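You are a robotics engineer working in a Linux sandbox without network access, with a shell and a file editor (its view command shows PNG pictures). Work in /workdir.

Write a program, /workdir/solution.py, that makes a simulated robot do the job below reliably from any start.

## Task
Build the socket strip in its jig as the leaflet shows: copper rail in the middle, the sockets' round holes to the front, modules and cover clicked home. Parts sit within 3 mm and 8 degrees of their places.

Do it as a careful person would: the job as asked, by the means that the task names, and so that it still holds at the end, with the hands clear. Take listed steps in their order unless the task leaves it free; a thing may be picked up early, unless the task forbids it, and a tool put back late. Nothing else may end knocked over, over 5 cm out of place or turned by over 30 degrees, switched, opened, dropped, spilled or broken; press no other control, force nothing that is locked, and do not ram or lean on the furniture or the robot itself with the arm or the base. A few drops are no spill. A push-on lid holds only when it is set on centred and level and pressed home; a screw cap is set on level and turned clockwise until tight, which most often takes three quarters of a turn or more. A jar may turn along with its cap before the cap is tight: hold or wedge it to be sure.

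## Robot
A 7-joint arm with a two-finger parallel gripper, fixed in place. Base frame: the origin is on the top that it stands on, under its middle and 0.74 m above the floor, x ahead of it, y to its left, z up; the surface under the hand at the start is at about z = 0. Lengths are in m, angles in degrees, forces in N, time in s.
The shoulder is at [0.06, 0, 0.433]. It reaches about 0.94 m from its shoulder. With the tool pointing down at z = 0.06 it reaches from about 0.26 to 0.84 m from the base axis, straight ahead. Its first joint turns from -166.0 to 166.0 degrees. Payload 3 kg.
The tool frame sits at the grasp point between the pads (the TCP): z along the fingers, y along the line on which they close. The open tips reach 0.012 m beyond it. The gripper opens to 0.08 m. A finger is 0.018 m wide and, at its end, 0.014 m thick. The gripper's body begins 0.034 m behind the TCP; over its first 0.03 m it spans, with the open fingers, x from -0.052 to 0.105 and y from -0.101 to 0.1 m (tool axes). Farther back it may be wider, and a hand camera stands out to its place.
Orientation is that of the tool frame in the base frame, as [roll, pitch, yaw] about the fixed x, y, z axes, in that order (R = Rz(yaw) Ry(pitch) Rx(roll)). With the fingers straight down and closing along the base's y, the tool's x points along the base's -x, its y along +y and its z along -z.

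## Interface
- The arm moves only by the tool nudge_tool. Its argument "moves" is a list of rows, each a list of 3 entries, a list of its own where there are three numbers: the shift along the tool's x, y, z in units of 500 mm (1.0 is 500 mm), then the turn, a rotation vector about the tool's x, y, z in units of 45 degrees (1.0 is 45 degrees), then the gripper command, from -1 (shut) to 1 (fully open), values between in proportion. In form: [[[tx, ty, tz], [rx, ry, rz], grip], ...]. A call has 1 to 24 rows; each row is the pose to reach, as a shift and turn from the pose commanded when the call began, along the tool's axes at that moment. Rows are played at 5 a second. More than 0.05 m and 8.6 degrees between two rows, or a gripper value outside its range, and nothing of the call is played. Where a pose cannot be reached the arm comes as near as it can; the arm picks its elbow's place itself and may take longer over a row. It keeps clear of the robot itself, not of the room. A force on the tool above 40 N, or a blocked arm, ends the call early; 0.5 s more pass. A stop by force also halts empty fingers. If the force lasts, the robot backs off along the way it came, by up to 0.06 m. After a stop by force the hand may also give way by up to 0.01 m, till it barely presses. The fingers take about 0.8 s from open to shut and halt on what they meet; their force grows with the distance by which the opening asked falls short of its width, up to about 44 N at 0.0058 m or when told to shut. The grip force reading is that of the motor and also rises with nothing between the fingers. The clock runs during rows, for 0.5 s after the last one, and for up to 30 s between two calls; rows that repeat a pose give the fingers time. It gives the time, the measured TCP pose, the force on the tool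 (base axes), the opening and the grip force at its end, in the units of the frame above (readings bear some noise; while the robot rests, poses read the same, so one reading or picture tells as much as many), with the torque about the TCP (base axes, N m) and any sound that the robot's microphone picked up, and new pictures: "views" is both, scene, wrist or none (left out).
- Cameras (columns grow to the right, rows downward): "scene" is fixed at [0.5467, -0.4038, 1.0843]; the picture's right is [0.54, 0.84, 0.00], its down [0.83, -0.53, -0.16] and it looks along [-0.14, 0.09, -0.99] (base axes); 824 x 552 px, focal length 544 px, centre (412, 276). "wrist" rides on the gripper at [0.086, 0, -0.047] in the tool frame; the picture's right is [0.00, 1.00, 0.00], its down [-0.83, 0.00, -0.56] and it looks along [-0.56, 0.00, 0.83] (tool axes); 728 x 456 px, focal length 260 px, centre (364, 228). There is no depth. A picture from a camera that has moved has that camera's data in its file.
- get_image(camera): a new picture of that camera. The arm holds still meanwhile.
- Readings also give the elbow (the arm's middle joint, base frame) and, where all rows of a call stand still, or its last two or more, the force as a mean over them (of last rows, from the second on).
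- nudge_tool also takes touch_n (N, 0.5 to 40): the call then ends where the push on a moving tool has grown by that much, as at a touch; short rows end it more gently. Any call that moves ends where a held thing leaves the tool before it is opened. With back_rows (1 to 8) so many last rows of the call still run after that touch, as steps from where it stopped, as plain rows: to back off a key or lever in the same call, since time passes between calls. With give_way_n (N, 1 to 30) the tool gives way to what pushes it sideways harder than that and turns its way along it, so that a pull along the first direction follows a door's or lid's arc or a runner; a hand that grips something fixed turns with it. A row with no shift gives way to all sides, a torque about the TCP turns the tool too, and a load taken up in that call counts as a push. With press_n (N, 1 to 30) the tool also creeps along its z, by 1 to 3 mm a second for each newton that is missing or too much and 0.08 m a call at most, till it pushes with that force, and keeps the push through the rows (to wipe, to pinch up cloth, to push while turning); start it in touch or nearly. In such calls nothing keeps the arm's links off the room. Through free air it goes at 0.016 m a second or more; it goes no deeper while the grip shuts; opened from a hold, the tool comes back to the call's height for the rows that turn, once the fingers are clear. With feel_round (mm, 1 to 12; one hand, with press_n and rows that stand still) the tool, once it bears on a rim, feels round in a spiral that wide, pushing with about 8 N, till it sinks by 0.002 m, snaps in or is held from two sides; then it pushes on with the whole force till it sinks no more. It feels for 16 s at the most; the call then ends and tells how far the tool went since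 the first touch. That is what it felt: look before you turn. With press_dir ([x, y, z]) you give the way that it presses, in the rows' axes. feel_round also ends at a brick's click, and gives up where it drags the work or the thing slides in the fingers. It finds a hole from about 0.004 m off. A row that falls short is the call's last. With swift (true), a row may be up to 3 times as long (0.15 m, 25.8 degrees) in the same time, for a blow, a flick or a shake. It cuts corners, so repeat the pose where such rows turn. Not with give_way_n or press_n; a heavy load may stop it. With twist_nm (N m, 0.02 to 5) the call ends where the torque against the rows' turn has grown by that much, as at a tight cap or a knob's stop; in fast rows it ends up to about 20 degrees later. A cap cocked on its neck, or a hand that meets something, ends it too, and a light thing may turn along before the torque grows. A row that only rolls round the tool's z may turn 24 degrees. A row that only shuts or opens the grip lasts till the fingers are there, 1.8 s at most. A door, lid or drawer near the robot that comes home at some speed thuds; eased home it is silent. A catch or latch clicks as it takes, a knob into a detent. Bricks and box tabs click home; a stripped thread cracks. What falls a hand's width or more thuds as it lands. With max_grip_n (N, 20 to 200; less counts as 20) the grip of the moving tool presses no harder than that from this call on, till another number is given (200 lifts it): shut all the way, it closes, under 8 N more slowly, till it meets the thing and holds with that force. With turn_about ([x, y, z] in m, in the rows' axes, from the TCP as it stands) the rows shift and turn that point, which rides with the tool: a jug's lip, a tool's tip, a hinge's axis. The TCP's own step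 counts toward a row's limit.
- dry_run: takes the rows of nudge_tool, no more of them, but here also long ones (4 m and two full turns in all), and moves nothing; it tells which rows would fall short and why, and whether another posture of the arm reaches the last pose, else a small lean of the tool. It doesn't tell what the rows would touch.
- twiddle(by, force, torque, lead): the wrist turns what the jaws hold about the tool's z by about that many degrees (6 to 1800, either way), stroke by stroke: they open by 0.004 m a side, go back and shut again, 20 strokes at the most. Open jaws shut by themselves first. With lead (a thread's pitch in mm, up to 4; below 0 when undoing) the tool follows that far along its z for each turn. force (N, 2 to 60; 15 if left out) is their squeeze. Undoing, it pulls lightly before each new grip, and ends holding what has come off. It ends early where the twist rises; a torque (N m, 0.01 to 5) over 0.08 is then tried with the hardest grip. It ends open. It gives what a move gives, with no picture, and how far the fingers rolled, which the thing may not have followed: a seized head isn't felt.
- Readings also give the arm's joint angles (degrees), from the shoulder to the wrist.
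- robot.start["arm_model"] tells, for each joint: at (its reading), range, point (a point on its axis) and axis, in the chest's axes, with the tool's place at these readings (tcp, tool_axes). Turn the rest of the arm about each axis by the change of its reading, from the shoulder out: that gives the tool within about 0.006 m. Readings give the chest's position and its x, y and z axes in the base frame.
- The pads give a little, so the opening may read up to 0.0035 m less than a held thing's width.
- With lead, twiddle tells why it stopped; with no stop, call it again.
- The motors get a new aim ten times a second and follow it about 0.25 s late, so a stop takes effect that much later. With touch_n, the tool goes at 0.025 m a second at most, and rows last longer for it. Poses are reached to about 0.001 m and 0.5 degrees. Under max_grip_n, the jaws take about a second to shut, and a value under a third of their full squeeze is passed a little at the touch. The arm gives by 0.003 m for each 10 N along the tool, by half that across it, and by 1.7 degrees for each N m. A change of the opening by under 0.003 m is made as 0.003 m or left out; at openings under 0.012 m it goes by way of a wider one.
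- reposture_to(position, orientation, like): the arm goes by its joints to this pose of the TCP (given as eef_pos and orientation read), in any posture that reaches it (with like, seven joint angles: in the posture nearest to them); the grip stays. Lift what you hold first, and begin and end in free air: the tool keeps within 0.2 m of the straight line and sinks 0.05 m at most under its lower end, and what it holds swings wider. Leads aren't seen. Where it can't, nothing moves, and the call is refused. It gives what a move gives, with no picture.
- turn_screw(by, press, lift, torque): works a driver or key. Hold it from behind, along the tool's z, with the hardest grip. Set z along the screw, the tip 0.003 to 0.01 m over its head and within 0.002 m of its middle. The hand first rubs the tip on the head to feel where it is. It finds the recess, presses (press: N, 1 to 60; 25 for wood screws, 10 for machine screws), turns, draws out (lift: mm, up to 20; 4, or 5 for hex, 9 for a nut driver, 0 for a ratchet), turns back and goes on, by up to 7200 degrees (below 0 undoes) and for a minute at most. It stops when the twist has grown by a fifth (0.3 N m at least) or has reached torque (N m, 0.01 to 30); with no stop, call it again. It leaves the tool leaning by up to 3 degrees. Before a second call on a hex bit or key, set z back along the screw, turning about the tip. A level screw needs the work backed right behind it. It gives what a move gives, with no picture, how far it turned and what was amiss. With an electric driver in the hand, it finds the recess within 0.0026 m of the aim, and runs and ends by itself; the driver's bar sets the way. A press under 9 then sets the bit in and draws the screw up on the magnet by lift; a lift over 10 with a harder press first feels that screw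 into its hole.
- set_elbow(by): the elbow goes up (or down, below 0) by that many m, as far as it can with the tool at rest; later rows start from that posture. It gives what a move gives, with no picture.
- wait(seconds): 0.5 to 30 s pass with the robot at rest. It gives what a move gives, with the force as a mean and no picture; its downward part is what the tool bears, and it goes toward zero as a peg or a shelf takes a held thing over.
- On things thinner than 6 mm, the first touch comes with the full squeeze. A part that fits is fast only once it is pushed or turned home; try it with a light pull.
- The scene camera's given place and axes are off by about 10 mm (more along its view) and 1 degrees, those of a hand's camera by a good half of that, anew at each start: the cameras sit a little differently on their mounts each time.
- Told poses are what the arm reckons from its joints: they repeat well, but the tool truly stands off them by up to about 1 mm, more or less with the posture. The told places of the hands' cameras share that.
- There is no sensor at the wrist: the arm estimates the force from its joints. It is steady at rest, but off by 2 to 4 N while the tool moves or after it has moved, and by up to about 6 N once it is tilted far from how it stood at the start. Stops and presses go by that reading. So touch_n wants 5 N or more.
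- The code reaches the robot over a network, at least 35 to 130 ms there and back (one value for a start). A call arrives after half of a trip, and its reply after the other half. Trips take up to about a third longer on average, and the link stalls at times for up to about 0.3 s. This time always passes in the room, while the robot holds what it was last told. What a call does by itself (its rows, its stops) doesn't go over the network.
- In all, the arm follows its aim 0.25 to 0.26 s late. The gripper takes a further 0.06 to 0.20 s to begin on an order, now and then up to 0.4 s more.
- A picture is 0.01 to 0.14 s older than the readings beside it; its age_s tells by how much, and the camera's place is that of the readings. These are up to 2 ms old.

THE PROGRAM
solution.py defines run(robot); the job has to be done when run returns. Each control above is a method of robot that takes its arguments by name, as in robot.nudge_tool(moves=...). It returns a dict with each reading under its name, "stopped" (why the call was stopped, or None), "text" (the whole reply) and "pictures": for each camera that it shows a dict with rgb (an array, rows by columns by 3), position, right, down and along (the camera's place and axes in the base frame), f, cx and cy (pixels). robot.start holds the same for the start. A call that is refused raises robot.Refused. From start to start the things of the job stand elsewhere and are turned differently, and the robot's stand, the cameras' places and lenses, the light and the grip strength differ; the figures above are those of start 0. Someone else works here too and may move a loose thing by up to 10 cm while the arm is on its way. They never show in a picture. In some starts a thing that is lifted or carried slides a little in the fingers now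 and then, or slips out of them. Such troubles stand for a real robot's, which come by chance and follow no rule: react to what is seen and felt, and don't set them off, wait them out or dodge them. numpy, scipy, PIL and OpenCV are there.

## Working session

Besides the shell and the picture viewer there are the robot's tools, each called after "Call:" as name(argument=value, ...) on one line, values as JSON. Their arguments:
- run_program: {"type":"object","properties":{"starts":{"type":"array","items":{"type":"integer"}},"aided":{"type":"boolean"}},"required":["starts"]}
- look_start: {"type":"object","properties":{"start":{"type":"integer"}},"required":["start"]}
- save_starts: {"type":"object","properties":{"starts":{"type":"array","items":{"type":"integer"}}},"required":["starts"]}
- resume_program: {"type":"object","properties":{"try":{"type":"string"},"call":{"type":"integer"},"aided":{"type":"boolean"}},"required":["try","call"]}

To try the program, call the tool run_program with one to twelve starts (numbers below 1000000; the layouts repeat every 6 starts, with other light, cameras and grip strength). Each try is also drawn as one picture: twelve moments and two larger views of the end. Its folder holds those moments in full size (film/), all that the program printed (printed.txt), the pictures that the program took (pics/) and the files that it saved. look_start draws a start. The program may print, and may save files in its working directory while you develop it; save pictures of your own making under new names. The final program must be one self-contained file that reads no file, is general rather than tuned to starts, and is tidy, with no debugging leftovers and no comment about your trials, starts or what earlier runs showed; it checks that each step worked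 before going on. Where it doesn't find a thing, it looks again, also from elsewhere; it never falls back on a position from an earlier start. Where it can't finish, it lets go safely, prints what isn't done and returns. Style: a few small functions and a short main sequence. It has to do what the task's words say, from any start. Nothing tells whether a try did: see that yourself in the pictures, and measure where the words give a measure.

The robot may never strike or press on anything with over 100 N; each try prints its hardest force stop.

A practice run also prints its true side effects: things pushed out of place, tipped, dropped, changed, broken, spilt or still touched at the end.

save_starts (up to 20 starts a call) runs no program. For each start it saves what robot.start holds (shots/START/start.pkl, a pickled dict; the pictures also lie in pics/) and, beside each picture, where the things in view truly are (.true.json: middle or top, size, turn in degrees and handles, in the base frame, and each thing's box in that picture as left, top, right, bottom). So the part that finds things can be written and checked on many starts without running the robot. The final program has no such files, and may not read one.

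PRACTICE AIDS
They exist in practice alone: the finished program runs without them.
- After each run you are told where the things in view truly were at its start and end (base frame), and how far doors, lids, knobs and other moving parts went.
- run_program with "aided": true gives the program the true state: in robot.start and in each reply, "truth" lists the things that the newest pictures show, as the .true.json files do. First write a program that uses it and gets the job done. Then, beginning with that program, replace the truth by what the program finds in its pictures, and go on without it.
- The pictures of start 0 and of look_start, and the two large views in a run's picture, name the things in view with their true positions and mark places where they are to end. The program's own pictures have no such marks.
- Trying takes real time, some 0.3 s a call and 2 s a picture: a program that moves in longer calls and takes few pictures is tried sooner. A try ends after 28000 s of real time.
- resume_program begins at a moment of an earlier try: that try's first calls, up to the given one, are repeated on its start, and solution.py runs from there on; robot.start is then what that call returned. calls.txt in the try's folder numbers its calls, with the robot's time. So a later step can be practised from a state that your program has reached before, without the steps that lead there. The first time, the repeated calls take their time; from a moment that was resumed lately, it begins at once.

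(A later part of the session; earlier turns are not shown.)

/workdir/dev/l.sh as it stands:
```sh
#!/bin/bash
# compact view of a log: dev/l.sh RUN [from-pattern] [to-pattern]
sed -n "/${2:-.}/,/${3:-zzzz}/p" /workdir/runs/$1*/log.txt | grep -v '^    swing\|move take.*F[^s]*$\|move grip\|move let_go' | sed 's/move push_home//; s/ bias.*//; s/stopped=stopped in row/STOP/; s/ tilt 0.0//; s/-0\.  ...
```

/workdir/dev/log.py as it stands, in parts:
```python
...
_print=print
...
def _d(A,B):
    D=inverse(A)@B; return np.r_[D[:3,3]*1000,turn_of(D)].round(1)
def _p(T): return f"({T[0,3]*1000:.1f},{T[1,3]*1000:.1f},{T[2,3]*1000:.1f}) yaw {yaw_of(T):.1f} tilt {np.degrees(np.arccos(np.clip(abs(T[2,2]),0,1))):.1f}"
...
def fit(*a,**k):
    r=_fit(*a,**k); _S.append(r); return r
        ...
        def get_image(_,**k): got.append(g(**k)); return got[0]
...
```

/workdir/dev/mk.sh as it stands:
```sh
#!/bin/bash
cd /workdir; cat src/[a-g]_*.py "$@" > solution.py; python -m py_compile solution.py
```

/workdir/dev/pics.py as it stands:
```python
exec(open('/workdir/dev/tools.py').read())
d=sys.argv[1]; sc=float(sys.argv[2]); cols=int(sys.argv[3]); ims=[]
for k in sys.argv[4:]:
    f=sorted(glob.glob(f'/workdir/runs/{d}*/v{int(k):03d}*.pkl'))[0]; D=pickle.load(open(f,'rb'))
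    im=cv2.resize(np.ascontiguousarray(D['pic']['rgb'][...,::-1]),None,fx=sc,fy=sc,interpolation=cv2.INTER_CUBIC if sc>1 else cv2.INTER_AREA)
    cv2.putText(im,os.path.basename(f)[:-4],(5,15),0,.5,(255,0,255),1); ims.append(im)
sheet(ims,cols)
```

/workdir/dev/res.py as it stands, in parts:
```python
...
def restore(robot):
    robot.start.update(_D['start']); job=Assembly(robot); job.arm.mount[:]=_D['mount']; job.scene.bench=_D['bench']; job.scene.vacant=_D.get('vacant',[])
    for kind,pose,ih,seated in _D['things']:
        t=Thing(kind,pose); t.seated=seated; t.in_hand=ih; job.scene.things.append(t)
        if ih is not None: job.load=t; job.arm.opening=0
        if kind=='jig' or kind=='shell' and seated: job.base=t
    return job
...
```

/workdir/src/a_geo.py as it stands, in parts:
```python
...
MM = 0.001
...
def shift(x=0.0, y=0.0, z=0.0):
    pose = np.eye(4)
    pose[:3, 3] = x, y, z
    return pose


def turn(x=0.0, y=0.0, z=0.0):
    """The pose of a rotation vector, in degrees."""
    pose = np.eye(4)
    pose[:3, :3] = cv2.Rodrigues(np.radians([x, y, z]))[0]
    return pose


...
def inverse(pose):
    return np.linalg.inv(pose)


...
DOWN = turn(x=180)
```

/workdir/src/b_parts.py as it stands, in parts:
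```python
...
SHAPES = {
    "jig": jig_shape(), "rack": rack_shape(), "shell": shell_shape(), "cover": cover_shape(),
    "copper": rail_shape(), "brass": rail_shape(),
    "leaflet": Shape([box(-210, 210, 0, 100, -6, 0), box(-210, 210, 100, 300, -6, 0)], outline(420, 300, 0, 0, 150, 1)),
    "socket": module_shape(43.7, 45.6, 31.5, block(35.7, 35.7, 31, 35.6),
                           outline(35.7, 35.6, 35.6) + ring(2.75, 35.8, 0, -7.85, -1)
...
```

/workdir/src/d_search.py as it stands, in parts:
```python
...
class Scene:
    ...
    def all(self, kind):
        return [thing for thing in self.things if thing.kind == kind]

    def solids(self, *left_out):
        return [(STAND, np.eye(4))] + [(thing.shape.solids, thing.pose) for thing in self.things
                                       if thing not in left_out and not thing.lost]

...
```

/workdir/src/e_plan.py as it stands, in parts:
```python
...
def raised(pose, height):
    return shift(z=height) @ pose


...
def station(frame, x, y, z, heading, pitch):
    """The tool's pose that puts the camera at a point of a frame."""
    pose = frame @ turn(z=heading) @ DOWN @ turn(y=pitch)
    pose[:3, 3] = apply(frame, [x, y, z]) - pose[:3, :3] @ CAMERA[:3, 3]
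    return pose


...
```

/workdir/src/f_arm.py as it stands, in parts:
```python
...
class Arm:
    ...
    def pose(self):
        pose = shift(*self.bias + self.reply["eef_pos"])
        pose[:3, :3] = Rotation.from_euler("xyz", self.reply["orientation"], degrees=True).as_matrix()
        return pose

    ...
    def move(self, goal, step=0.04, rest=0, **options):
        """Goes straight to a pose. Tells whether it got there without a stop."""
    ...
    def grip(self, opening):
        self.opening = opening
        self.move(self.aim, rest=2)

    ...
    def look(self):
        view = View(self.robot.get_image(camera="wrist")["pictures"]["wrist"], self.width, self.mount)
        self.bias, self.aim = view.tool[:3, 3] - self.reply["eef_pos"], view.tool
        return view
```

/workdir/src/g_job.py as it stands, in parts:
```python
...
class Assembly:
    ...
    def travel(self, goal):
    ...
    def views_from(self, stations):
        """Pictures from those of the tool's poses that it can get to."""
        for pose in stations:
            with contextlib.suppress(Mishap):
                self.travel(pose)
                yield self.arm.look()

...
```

View /tmp/a.png

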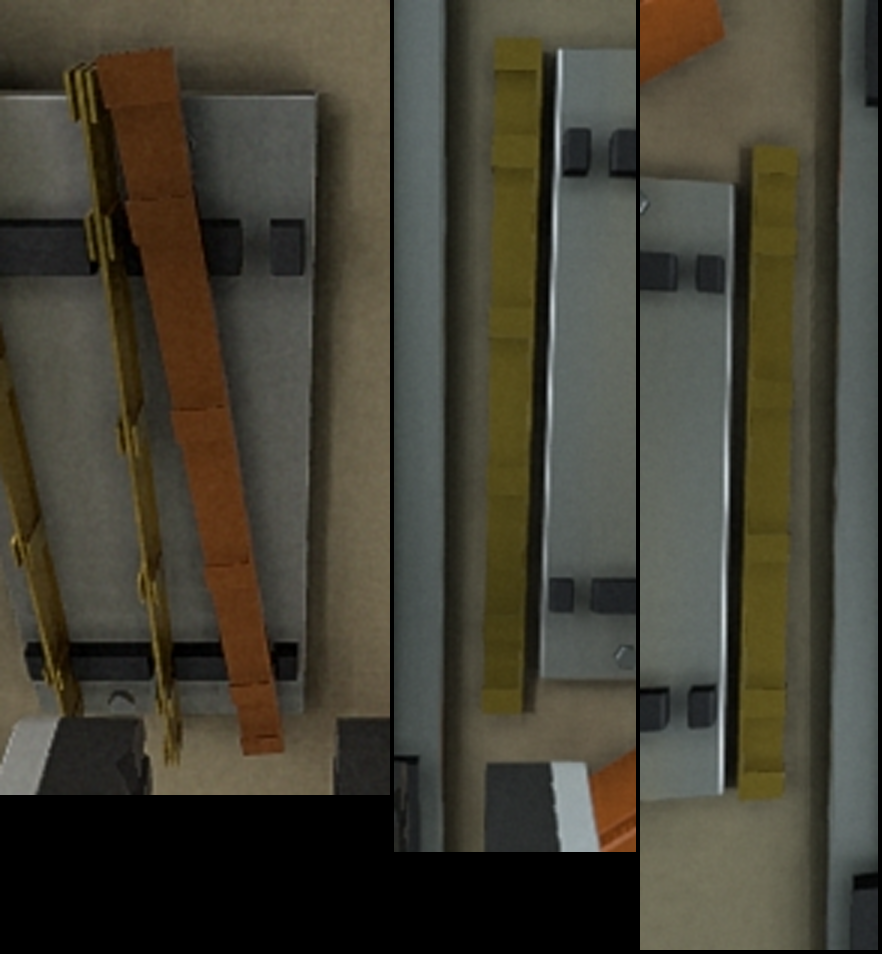

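```bash
cd /workdir; cat > /tmp/b.py <<'E'
def tr(robot):
    for x in robot.get_image(camera='wrist').get('truth') or []:
        if 'brass' in x['name'] and x['tilt']>1 or 'brass' in x['name'] and abs(x['centre'][1]+.08)>.003: _print('  T',{k:v for k,v in x.items() if k not in('name','box')})
def run(robot):
    job=restore(robot); arm=job.arm; arm.look(); arm.opening=0.012
    jig=job.scene.all('jig')[0].pose; _print(_p(jig))
    R=shift(.4555,-.135,0)
    for pl in [(0,0,.085,180,20),(-.06,0.0,.085,180,0),(0,-.05,.08,270,0),(0,.05,.08,90,0)]:
        for v in job.views_from([station(R,*pl)]): _print('view',v.name)
    arm.opening=0
    T=R@turn(z=90)@DOWN
    job.travel(raised(T,.06)); arm.move(raised(T,.024),rest=3); tr(robot)
    arm.move(raised(T,.0135),step=.005,rest=2); _print(_p(arm.pose),arm.reply['wrist_force'])
    arm.move(shift(.06,.004,0)@arm.aim,step=.005,rest=1); _print(_p(arm.pose),arm.reply['wrist_force'])
    arm.move(raised(arm.aim,.05)); tr(robot); arm.look()
E
ls runs/021_start21/v*.pkl | tail -1; python dev/res.py 021_start21 23 /tmp/b.py
```

```text
runs/021_start21/v023.pkl
try 021_start21 call 84
```

Call:
resume_program(try="021_start21", call=84, aided=true)

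```text
start 21: the program ran to its end; ended at 176 s after 20 calls; force stops 1, the hardest at 40 N; side effects: none; picture: runs/023_start21/film.png
truly, at the start (base frame, m): bottom shell middle [0.299, -0.324, 0.007], turned 3.0 degrees; brass rail middle [0.45, -0.08, 0.013], turned 0.0 degrees; copper rail middle [0.45, -0.05, 0.013], turned 0.0 degrees; brass rail middle [0.45, -0.11, 0.013], turned 0.0 degrees; cord boot middle [0.753, -0.107, 0.014], turned -20.0 degrees; socket module middle [0.176, -0.239, 0.018], turned -9.0 degrees; socket module middle [0.057, -0.269, 0.018], turned 16.0 degrees; socket module middle [0.25, -0.034, 0.018], turned 13.0 degrees; socket module middle [0.185, -0.089, 0.018], turned 4.0 degrees; switch module middle [0.736, -0.212, 0.019], turned -3.0 degrees; breaker module middle [0.788, -0.229, 0.02], turned -24.0 degrees; charger module middle [0.585, -0.096, 0.018], turned 35.0 degrees; surge module middle [0.659, -0.109, 0.018], turned 14.0 degrees; strip cover middle [0.704, -0.315, 0.016], turned 4.0 degrees
truly, at the end (base frame, m): bottom shell middle [0.458, -0.2, 0.015], turned 0.0 degrees; brass rail middle [0.45, -0.08, 0.013], turned 0.0 degrees; copper rail middle [0.484, -0.2, 0.019], turned 0.0 degrees; brass rail middle [0.456, -0.133, 0.002], turned 0.0 degrees; cord boot middle [0.753, -0.107, 0.014], turned -20.0 degrees; socket module middle [0.176, -0.239, 0.018], turned -9.0 degrees; socket module middle [0.057, -0.269, 0.018], turned 16.0 degrees; socket module middle [0.25, -0.034, 0.018], turned 13.0 degrees; socket module middle [0.185, -0.089, 0.018], turned 4.0 degrees; switch module middle [0.736, -0.212, 0.019], turned -3.0 degrees; breaker module middle [0.788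, -0.229, 0.02], turned -24.0 degrees; charger module middle [0.585, -0.096, 0.018], turned 35.0 degrees; surge module middle [0.659, -0.109, 0.018], turned 14.0 degrees; strip cover middle [0.704, -0.315, 0.016], turned 4.0 degrees; leaflet middle [0.514, 0.086, 0.133], turned 1.0 degrees
(449.1,-201.9,8.0) yaw -0.1 tilt 0.0
view 2
view 3
view 4
  T {'centre': [0.455, -0.133, 0.002], 'size': [0.195, 0.004, 0.013], 'yaw': 0.0, 'tilt': 90, 'foot_top_z': [0.0, 0.005]}
(455.6,-135.3,16.7) yaw 89.9 tilt 0.2 [-0.9, 0.7, 11.1]
(460.4,-135.7,16.8) yaw 89.9 tilt 0.2 [1.0, 1.2, 1.3]
  T {'centre': [0.456, -0.133, 0.002], 'size': [0.195, 0.004, 0.013], 'yaw': 0.0, 'tilt': 90, 'foot_top_z': [0.0, 0.005]}
```

```bash
cd /workdir; python dev/pics.py 023 1 2 2 3 4 5
```

```text
(no output)
```

View /tmp/a.png

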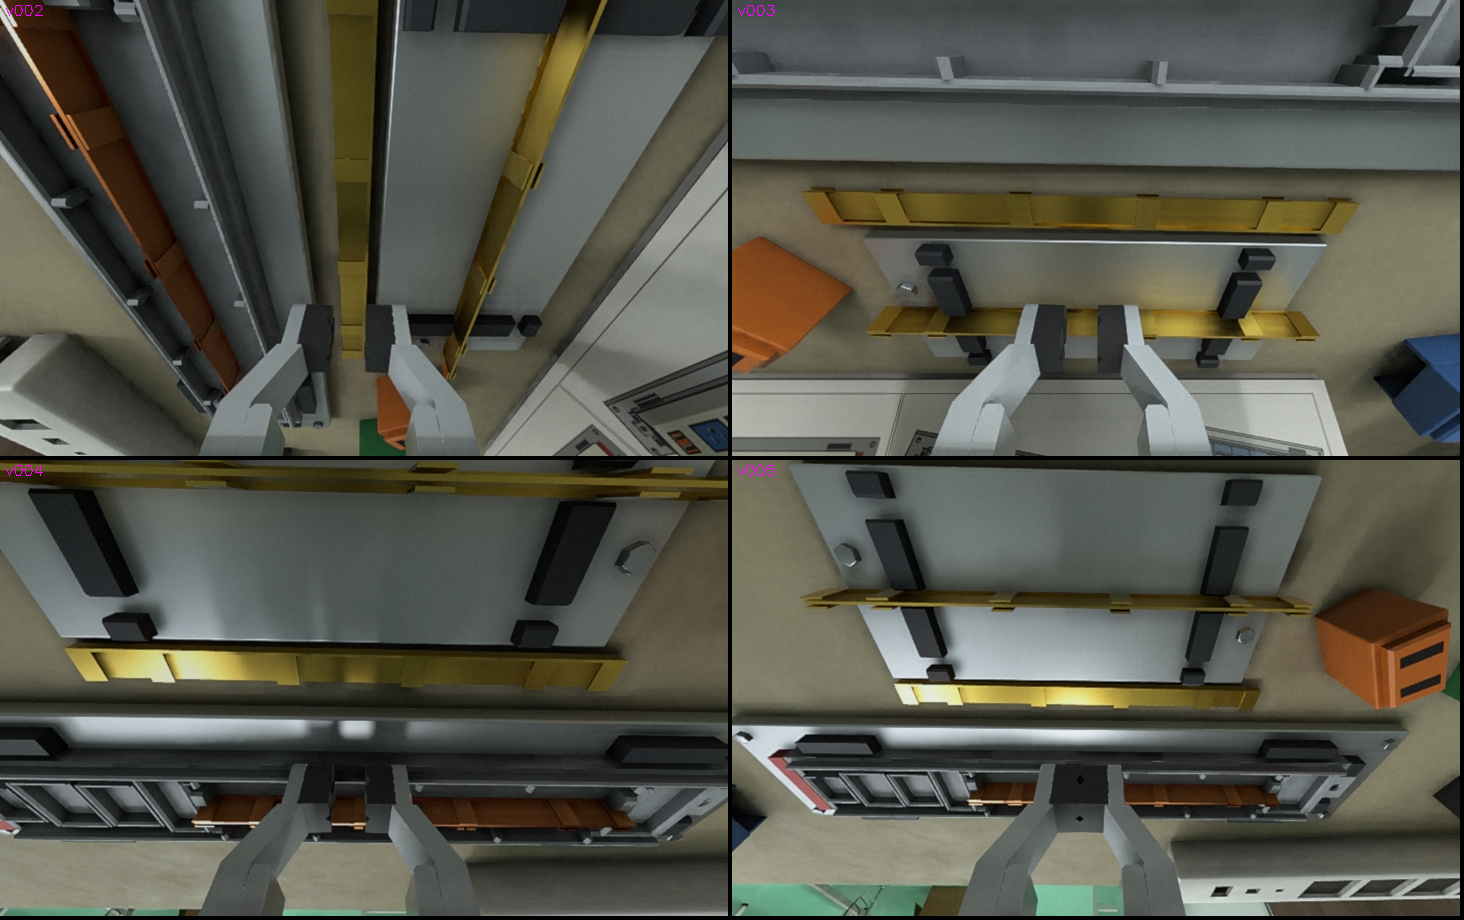

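```bash
cd /workdir; grep -v swing runs/023_start21/log.txt | tail -6 | cut -c1-330; tail -6 runs/023_start21/calls.txt; ls runs/023_start21/film
```

```text
  look v4 bias [ 0.5 -1.   0.2]
    move run [-0.4 -0.5  0.6 -0.2  0.3  0.1] t172 F[0.1, 0.1, -0.8] w0.0 g24.3
    move run [-0.3  0.1 -3.2 -0.1  0.2  0.1] t174 F[-0.9, 0.7, 11.1] w0.0 g23.9
    move run [ -4.7 -55.1  -3.3  -0.1   0.2   0.1] t175 F[1.0, 1.2, 1.3] w0.0 g0.0 stopped=stopped in row 3: the force on the tool passed its limit at 40 N (the readings are from after the stop); the commanded pose is now the measured one
    move run [-0.  -0.8  0.2 -0.  -0.   0.1] t176 F[-0.3, 1.2, 0.0] w0.0 g0.0
  look v5 bias [ 0.7 -1.2  0.7]
99 171.9 s get_image
100 173.5 s nudge_tool
101 174.6 s nudge_tool
102 175.6 s nudge_tool
103 175.7 s get_image
104 175.7 s get_image
00_0s.png
01_15s.png
02_27s.png
03_65s.png
04_76s.png
05_87s.png
06_97s.png
07_109s.png
08_122s.png
09_142s.png
10_161s.png
11_176s.png
```

```bash
cd /workdir; cat > /tmp/b.py <<'E'
def tr(robot):
    for x in robot.get_image(camera='wrist').get('truth') or []:
        if 'brass' in x['name'] and (x['tilt']>1 or abs(x['centre'][1]+.08)>.003): _print('  T',x['centre'],x['yaw'],x['tilt'],x['foot_top_z']); return x
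def run(robot):
    job=restore(robot); arm=job.arm; arm.look(); arm.opening=0
    c=[.455,-.133]
    T=shift(c[0],c[1]-.0025,0)@turn(z=90)@DOWN; job.travel(raised(T,.06))
    for d,opt,z in (((-.02,0),{},.0152),((.02,0),{},.0152),((0,-.004),{},.0152),((.02,0),dict(press_n=5),.016),((-.02,0),dict(press_n=5),.016)):
        T=shift(c[0],c[1]-.0025,0)@turn(z=90)@DOWN
        arm.move(raised(T,.024),rest=3)
        arm.move(raised(T,z),step=.005,rest=2); _print(d,opt,_p(arm.pose),arm.reply['wrist_force'])
        for i in range(2):
            arm.move(shift(d[0]/2,d[1]/2,0)@arm.aim,step=.002,**opt); _print('    ',_p(arm.pose),arm.reply['wrist_force'],arm.reply['stopped'])
            if opt: arm.aim=arm.pose
        arm.move(raised(arm.aim,.05)); c=tr(robot)['centre']
E
python dev/res.py 021_start21 23 /tmp/b.py
```

```text
try 021_start21 call 84
```

Call:
resume_program(try="021_start21", call=84, aided=true)

```text
start 21: the program ran to its end; ended at 188 s after 32 calls; force stops 2, the hardest at 40 N; side effects: none; picture: runs/024_start21/film.png
truly, at the start (base frame, m): bottom shell middle [0.299, -0.324, 0.007], turned 3.0 degrees; brass rail middle [0.45, -0.08, 0.013], turned 0.0 degrees; copper rail middle [0.45, -0.05, 0.013], turned 0.0 degrees; brass rail middle [0.45, -0.11, 0.013], turned 0.0 degrees; cord boot middle [0.753, -0.107, 0.014], turned -20.0 degrees; socket module middle [0.176, -0.239, 0.018], turned -9.0 degrees; socket module middle [0.057, -0.269, 0.018], turned 16.0 degrees; socket module middle [0.25, -0.034, 0.018], turned 13.0 degrees; socket module middle [0.185, -0.089, 0.018], turned 4.0 degrees; switch module middle [0.736, -0.212, 0.019], turned -3.0 degrees; breaker module middle [0.788, -0.229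, 0.02], turned -24.0 degrees; charger module middle [0.585, -0.096, 0.018], turned 35.0 degrees; surge module middle [0.659, -0.109, 0.018], turned 14.0 degrees; strip cover middle [0.704, -0.315, 0.016], turned 4.0 degrees
truly, at the end (base frame, m): bottom shell middle [0.459, -0.2, 0.015], turned 0.0 degrees; brass rail middle [0.45, -0.08, 0.013], turned 0.0 degrees; copper rail middle [0.484, -0.2, 0.019], turned 0.0 degrees; brass rail middle [0.432, -0.136, 0.002], turned 0.0 degrees; cord boot middle [0.753, -0.107, 0.014], turned -20.0 degrees; socket module middle [0.176, -0.239, 0.018], turned -9.0 degrees; socket module middle [0.057, -0.269, 0.018], turned 16.0 degrees; socket module middle [0.25, -0.034, 0.018], turned 13.0 degrees; socket module middle [0.185, -0.089, 0.018], turned 4.0 degrees; switch module middle [0.736, -0.212, 0.019], turned -3.0 degrees; breaker module middle [0.788, -0.229, 0.02], turned -24.0 degrees; charger module middle [0.585, -0.096, 0.018], turned 35.0 degrees; surge module middle [0.659, -0.109, 0.018], turned 14.0 degrees; strip cover middle [0.704, -0.315, 0.016], turned 4.0 degrees; leaflet middle [0.514, 0.086, 0.133], turned 1.0 degrees
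(-0.02, 0) {} (454.1,-135.9,16.6) yaw 90.1 tilt 0.1 [0.5, 0.7, 5.3]
     (445.8,-136.0,16.6) yaw 90.2 tilt 0.2 [4.8, -0.4, 6.1] None
     (435.4,-135.2,16.5) yaw 90.2 tilt 0.2 [4.4, 0.7, 5.9] None
  T [0.441, -0.133, 0.002] 0.0 90 [0.0, 0.005]
(0.02, 0) {} (440.4,-135.6,16.3) yaw 90.1 tilt 0.1 [-1.8, 1.2, 6.7]
     (442.6,-136.1,16.5) yaw 90.1 tilt 0.1 [-0.4, 0.8, 1.0] stopped in row 4: the force on the tool passed its limit at 40 N (the readings are from after the stop); the commanded pose is now the measured one
     (452.1,-136.1,16.5) yaw 90.1 tilt 0.1 [0.4, -0.4, -0.5] None
  T [0.442, -0.133, 0.002] 0.0 90 [0.0, 0.004]
(0, -0.004) {} (442.1,-135.9,16.6) yaw 90.1 tilt 0.1 [1.1, 0.1, 3.1]
     (442.1,-136.0,16.6) yaw 90.2 tilt 0.0 [0.8, 2.8, 3.6] None
     (442.2,-138.5,16.6) yaw 90.1 tilt 0.0 [1.0, 2.9, 4.4] None
  T [0.442, -0.135, 0.002] 0.0 90 [0.0, 0.005]
(0.02, 0) {'press_n': 5} (441.7,-137.4,16.6) yaw 90.1 tilt 0.1 [-0.5, 0.7, 2.2]
     (443.1,-137.1,16.5) yaw 90.1 tilt 0.1 [1.8, 0.9, 1.0] stopped in row 3: the force on the tool passed its limit at 40 N (the readings are from after the stop); the commanded pose is now the measured one
     (453.2,-137.6,16.6) yaw 90.1 tilt 0.1 [-0.6, 1.5, 3.9] None
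  T [0.444, -0.135, 0.002] 0.0 90 [0.0, 0.005]
(-0.02, 0) {'press_n': 5} (444.2,-137.3,16.6) yaw 90.1 tilt 0.1 [-0.4, 1.4, 6.4]
     (435.9,-137.0,16.7) yaw 90.1 tilt 0.2 [5.3, -0.2, 4.4] None
     (425.6,-137.5,16.6) yaw 90.1 tilt 0.2 [3.9, 0.5, 5.9] None
  T [0.432, -0.136, 0.002] 0.0 90 [0.0, 0.005]
```

```bash
cd /workdir; cat > /tmp/b.py <<'E'
def tr(robot):
    for x in robot.get_image(camera='wrist').get('truth') or []:
        if 'brass' in x['name'] and (x['tilt']>5 or abs(x['centre'][1]+.08)>.003): _print('  T',x['centre'],x['yaw'],x['tilt'],x['foot_top_z']); return x
def run(robot):
    job=restore(robot); arm=job.arm; arm.look(); J=job.scene.all('jig')[0].pose
    R=[t for t in job.scene.all('brass') if not t.lost][0].pose; arm.opening=.014
    H=turn(z=180)@DOWN
    job.travel(raised(R@H,.07))
    for x in (0,.023,.046):
        arm.move(R@shift(x,0,.035)@H); arm.move(R@shift(x,0,.0205)@H,step=.01); arm.grip(0); _print(x,arm.width); arm.grip(.014); arm.move(raised(arm.aim,.02))
    arm.opening=0; c=[.455,-.133]
    T=shift(c[0],c[1]-.0025,0)@turn(z=90)@DOWN; job.travel(raised(T,.06)); arm.move(raised(T,.024),rest=3); arm.move(raised(T,.0152),step=.005,rest=2)
    arm.move(shift(-.07,.004,0)@arm.aim,step=.005,touch_n=15); _print(_p(arm.pose),arm.reply['stopped']); arm.move(raised(arm.aim,.05)); c=tr(robot)['centre']
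    T=shift(c[0]-.08,c[1]-.002,0)@H; arm.opening=.017; job.travel(raised(T,.06)); arm.move(raised(T,.03),rest=3); arm.look()
    arm.move(raised(T,.010),step=.005,rest=1); _print('table',_p(arm.pose),arm.reply['wrist_force']); z=arm.pose[2,3]
    arm.move(raised(T,z+.0005),rest=1); arm.grip(0); _print('pinch',_p(arm.pose),arm.width); arm.move(raised(T,.07)); arm.look(); tr(robot)
    S=shift(.25,-.31,0)@H; job.travel(raised(S,.07)); arm.move(raised(S,z+.001),step=.01,rest=1); arm.grip(.02); arm.move(raised(S,.06)); arm.look(); c=tr(robot)['centre']
    for pl in [(0,-.05,.09,270,0),(0,.05,.09,90,0)]:
        for v in job.views_from([station(shift(*c[:2]),*pl)]): _print('view',v.name)
    arm.look()
E
python dev/res.py 021_start21 23 /tmp/b.py
```

```text
try 021_start21 call 84
```

Call:
resume_program(try="021_start21", call=84, aided=true)

```text
start 21: the program ran to its end; ended at 207 s after 46 calls; force stops 0; side effects: none; picture: runs/025_start21/film.png
truly, at the start (base frame, m): bottom shell middle [0.299, -0.324, 0.007], turned 3.0 degrees; brass rail middle [0.45, -0.08, 0.013], turned 0.0 degrees; copper rail middle [0.45, -0.05, 0.013], turned 0.0 degrees; brass rail middle [0.45, -0.11, 0.013], turned 0.0 degrees; cord boot middle [0.753, -0.107, 0.014], turned -20.0 degrees; socket module middle [0.176, -0.239, 0.018], turned -9.0 degrees; socket module middle [0.057, -0.269, 0.018], turned 16.0 degrees; socket module middle [0.25, -0.034, 0.018], turned 13.0 degrees; socket module middle [0.185, -0.089, 0.018], turned 4.0 degrees; switch module middle [0.736, -0.212, 0.019], turned -3.0 degrees; breaker module middle [0.788, -0.229, 0.02], turned -24.0 degrees; charger module middle [0.585, -0.096, 0.018], turned 35.0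 degrees; surge module middle [0.659, -0.109, 0.018], turned 14.0 degrees; strip cover middle [0.704, -0.315, 0.016], turned 4.0 degrees
truly, at the end (base frame, m): bottom shell middle [0.459, -0.2, 0.015], turned 0.0 degrees; brass rail middle [0.45, -0.08, 0.013], turned 0.0 degrees; copper rail middle [0.484, -0.2, 0.019], turned 0.0 degrees; brass rail middle [0.419, -0.134, 0.002], turned 0.0 degrees; cord boot middle [0.753, -0.107, 0.014], turned -20.0 degrees; socket module middle [0.176, -0.239, 0.018], turned -9.0 degrees; socket module middle [0.057, -0.269, 0.018], turned 16.0 degrees; socket module middle [0.25, -0.034, 0.018], turned 13.0 degrees; socket module middle [0.185, -0.089, 0.018], turned 4.0 degrees; switch module middle [0.736, -0.212, 0.019], turned -3.0 degrees; breaker module middle [0.788, -0.229, 0.02], turned -24.0 degrees; charger module middle [0.585, -0.096, 0.018], turned 35.0 degrees; surge module middle [0.659, -0.109, 0.018], turned 14.0 degrees; strip cover middle [0.704, -0.315, 0.016], turned 4.0 degrees; leaflet middle [0.514, 0.086, 0.133], turned 1.0 degrees
0 0.0
0.023 0.0
0.046 0.0
(387.3,-133.0,16.8) yaw 90.2 tilt 0.3 None
  T [0.419, -0.134, 0.002] 0.0 90 [0.0, 0.005]
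table (339.8,-135.4,19.8) yaw 179.9 tilt 0.9 [-3.8, 3.4, 32.5]
pinch (338.5,-136.0,20.5) yaw 180.0 tilt 0.1 0.0
  T [0.419, -0.134, 0.002] 0.0 90 [0.0, 0.005]
  T [0.419, -0.134, 0.002] 0.0 90 [0.0, 0.005]
view 5
view 6
```

```bash
cd /workdir; dev/l.sh 021_start21 '== copper' | grep -B1 -A1 look | head; cat > /tmp/b.py <<'E'
def tr(robot):
    for x in robot.get_image(camera='wrist').get('truth') or []:
        if 'copper' in x['name']: _print('  T',x['centre'],x['yaw'],x['tilt'],x['foot_top_z']); return x
def run(robot):
    job=restore(robot); arm=job.arm; arm.look(); J=job.scene.all('jig')[0].pose; part=job.load
    H=turn(z=180)@DOWN
    S=shift(.25,-.31,0); G=S@shift(0,0,.003)@turn(x=24)@inverse(part.in_hand)
    job.travel(raised(G,.045)); arm.move(G,step=.01,rest=1); arm.grip(.035); job.load=None; arm.move(raised(G,.05)); arm.look(); c=tr(robot)['centre']; part.pose=S
    R=job.scene.all('brass')[0].pose; arm.opening=.014; arm.move(arm.aim)
    job.travel(raised(R@H,.07))
    for x in (0,.023,.046):
        arm.move(R@shift(x,0,.035)@H); arm.move(R@shift(x,0,.0205)@H,step=.01); arm.grip(0); _print(x,arm.width); arm.grip(.014); arm.move(raised(arm.aim,.02))
    for pl in [(0,-.05,.09,270,0),(0,.05,.09,90,0)]:
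        for v in job.views_from([station(shift(*c[:2]),*pl)]): _print('view',v.name)
    T=shift(c[0]+.028,c[1]-.002,0)@H; arm.opening=.022; job.travel(raised(T,.06)); arm.move(raised(T,.06),rest=3); arm.look()
    arm.move(raised(T,.0105),step=.005,rest=1); _print('table',_p(arm.pose),arm.reply['wrist_force']); z=arm.pose[2,3]
    arm.move(raised(T,z+.0005),rest=1); arm.grip(0); _print('pinch',_p(arm.pose),arm.width,arm.reply['wrist_force']); arm.move(raised(T,.07)); arm.look(); tr(robot)
E
python dev/res.py 021_start21 16 /tmp/b.py
```

```text
 plan copper (450.7,-52.6,6.0) yaw -0.0 (180, 0, -18, -28) 0s
 look v15
 look v16
 end 0.2
--
 bed True
 look v17
 base [ 1.3 -0.2 0. 0 0. 0. ] 0.77
--
 plan brass (450.7,-112.3,6.0) yaw -0.0 (180, 0, 0, -28) 0s
try 021_start21 call 51
```

Call:
resume_program(try="021_start21", call=51, aided=true)

```text
start 21: the program ran to its end; ended at 150 s after 40 calls; force stops 0; side effects: strip earth is still touched; picture: runs/026_start21/film.png
truly, at the start (base frame, m): bottom shell middle [0.299, -0.324, 0.007], turned 3.0 degrees; brass rail middle [0.45, -0.08, 0.013], turned 0.0 degrees; copper rail middle [0.45, -0.05, 0.013], turned 0.0 degrees; brass rail middle [0.45, -0.11, 0.013], turned 0.0 degrees; cord boot middle [0.753, -0.107, 0.014], turned -20.0 degrees; socket module middle [0.176, -0.239, 0.018], turned -9.0 degrees; socket module middle [0.057, -0.269, 0.018], turned 16.0 degrees; socket module middle [0.25, -0.034, 0.018], turned 13.0 degrees; socket module middle [0.185, -0.089, 0.018], turned 4.0 degrees; switch module middle [0.736, -0.212, 0.019], turned -3.0 degrees; breaker module middle [0.788, -0.229, 0.02], turned -24.0 degrees; charger module middle [0.585, -0.096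, 0.018], turned 35.0 degrees; surge module middle [0.659, -0.109, 0.018], turned 14.0 degrees; strip cover middle [0.704, -0.315, 0.016], turned 4.0 degrees
truly, at the end (base frame, m): bottom shell middle [0.459, -0.2, 0.015], turned 0.0 degrees; brass rail middle [0.45, -0.08, 0.013], turned 0.0 degrees; copper rail middle [0.249, -0.315, 0.06], turned 0.0 degrees; brass rail middle [0.45, -0.11, 0.013], turned 0.0 degrees; cord boot middle [0.753, -0.107, 0.014], turned -20.0 degrees; socket module middle [0.176, -0.239, 0.018], turned -9.0 degrees; socket module middle [0.057, -0.269, 0.018], turned 16.0 degrees; switch module middle [0.736, -0.212, 0.019], turned -3.0 degrees; breaker module middle [0.788, -0.229, 0.02], turned -24.0 degrees; charger module middle [0.585, -0.096, 0.018], turned 35.0 degrees; surge module middle [0.659, -0.109, 0.018], turned 14.0 degrees; strip cover middle [0.704, -0.315, 0.016], turned 4.0 degrees
  T [0.25, -0.315, 0.002] 0.0 90 [0.0, 0.005]
0 0.0034
0.023 0.0034
0.046 0.0034
view 3
view 4
table (277.9,-317.2,12.3) yaw 180.0 tilt 0.1 [-0.4, 1.4, 7.3]
pinch (277.9,-317.3,12.3) yaw 180.0 tilt 0.0 0.012 [0.5, -0.4, 1.0]
  T [0.249, -0.315, 0.06] 0.0 90 [0.057, 0.062]
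```

```bash
cd /workdir; ls runs/026*/v*; python dev/pics.py 026 1 2 3 4 5 6
```

```text
runs/026_start21/v001.pkl
runs/026_start21/v002.pkl
runs/026_start21/v003.pkl
runs/026_start21/v004.pkl
runs/026_start21/v005.pkl
runs/026_start21/v006.pkl
```

View /tmp/a.png

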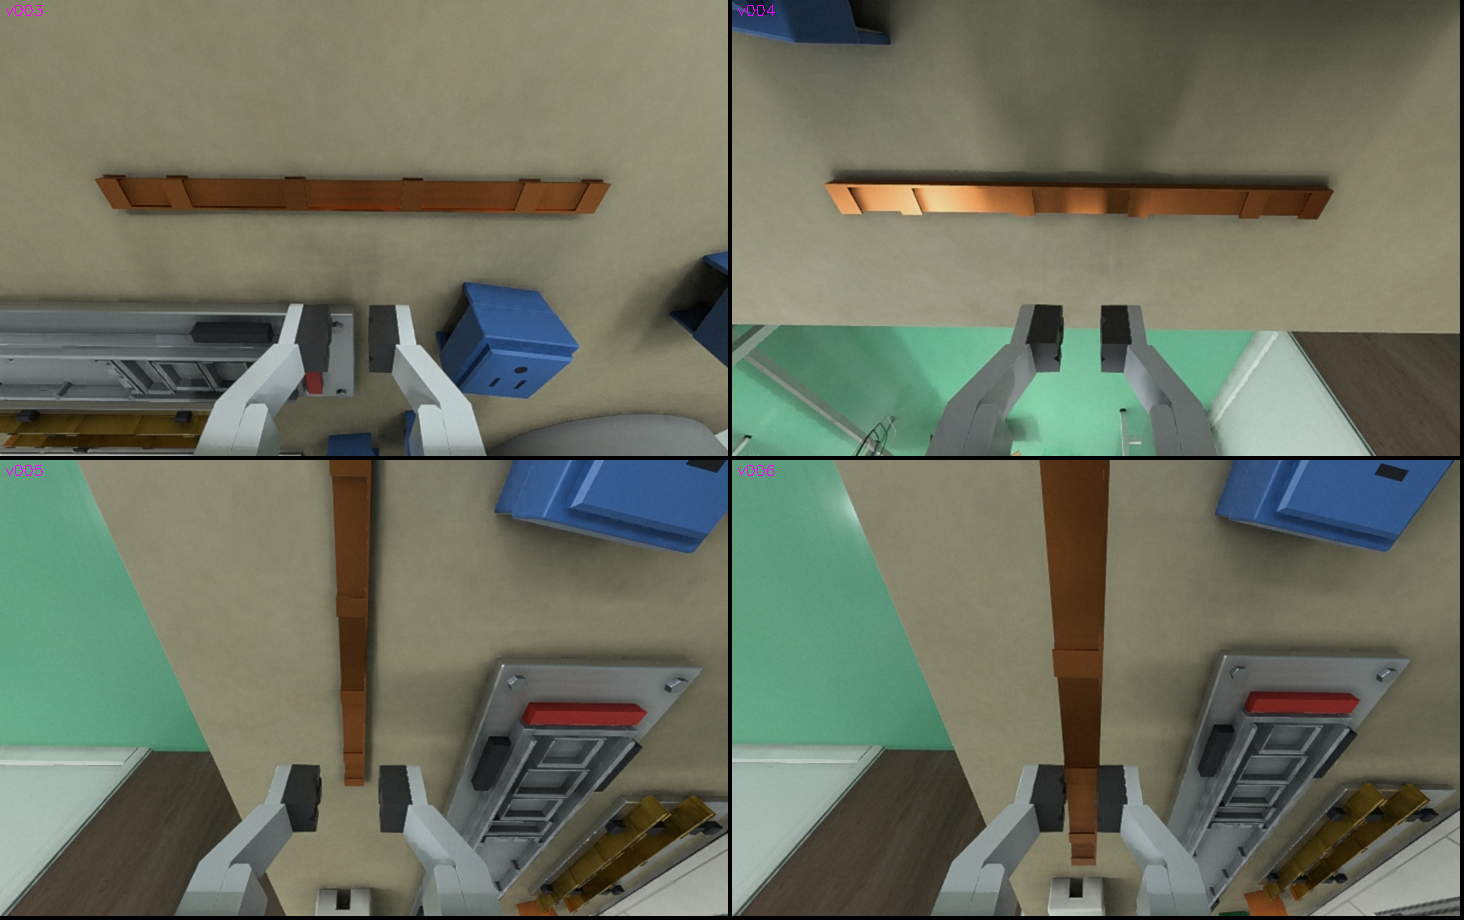

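```bash
cd /workdir; cat > /tmp/b.py <<'E'
def tr(robot):
    for x in robot.get_image(camera='wrist').get('truth') or []:
        if 'copper' in x['name']: _print('  T',x['centre'],x['yaw'],x['tilt'],x['foot_top_z']); return x
def run(robot):
    job=restore(robot); arm=job.arm; arm.opening=0; arm.look(); J=job.scene.all('jig')[0].pose
    H=turn(z=180)@DOWN
    for out in (2,):
        T=J@shift(.188,(46.5+out)*MM,0)@H
        job.travel(raised(T,.06)); arm.move(raised(T,.03),rest=2); v=arm.look()
        P,sh=fit(SHAPES['jig'],J,[v],(1,1,0,0,0,.3),job.scene.solids(job.scene.all('jig')[0]),reaches=(4,2.5,1.5,1.5)); _print(_d(J,P),sh)
        T=P@shift(.188,(46.5+out)*MM,0)@H
        arm.move(raised(T,.0125),step=.005,rest=2); _print(_d(T,arm.pose),arm.reply['wrist_force']); tr(robot)
        arm.grip(.024); arm.look(); tr(robot)
        arm.grip(0); _print(arm.width,arm.reply['wrist_force']); arm.look(); tr(robot)
        arm.move(raised(T,.06)); arm.look(); tr(robot)
E
python dev/res.py 026_start21 6 /tmp/b.py; tail -3 runs/026_start21/calls.txt; head -3 runs/026_start21/calls.txt
```

```text
try 026_start21 call 13
89 149.3 s nudge_tool
90 149.4 s get_image
91 149.5 s get_image
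1 1.4 s nudge_tool
2 4.9 s reposture_to
3 5.0 s get_image
```

```bash
cd /workdir; ls; wc -l src/*.py; cat dev/mk.sh; cat /tmp/b.py
```

```text
__pycache__
dev
old
pics
runs
shots
solution.py
src
start0
   50 src/a_geo.py
   68 src/b_model.py
  110 src/b_parts.py
  123 src/c_view.py
  151 src/d_search.py
  195 src/e_plan.py
   66 src/f_arm.py
  317 src/g_job.py
 1080 total
#!/bin/bash
cd /workdir; cat src/[a-g]_*.py "$@" > solution.py; python -m py_compile solution.py
def tr(robot):
    for x in robot.get_image(camera='wrist').get('truth') or []:
        if 'copper' in x['name']: _print('  T',x['centre'],x['yaw'],x['tilt'],x['foot_top_z']); return x
def run(robot):
    job=restore(robot); arm=job.arm; arm.opening=0; arm.look(); J=job.scene.all('jig')[0].pose
    H=turn(z=180)@DOWN
    for out in (2,):
        T=J@shift(.188,(46.5+out)*MM,0)@H
        job.travel(raised(T,.06)); arm.move(raised(T,.03),rest=2); v=arm.look()
        P,sh=fit(SHAPES['jig'],J,[v],(1,1,0,0,0,.3),job.scene.solids(job.scene.all('jig')[0]),reaches=(4,2.5,1.5,1.5)); _print(_d(J,P),sh)
        T=P@shift(.188,(46.5+out)*MM,0)@H
        arm.move(raised(T,.0125),step=.005,rest=2); _print(_d(T,arm.pose),arm.reply['wrist_force']); tr(robot)
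        arm.grip(.024); arm.look(); tr(robot)
        arm.grip(0); _print(arm.width,arm.reply['wrist_force']); arm.look(); tr(robot)
        arm.move(raised(T,.06)); arm.look(); tr(robot)
```

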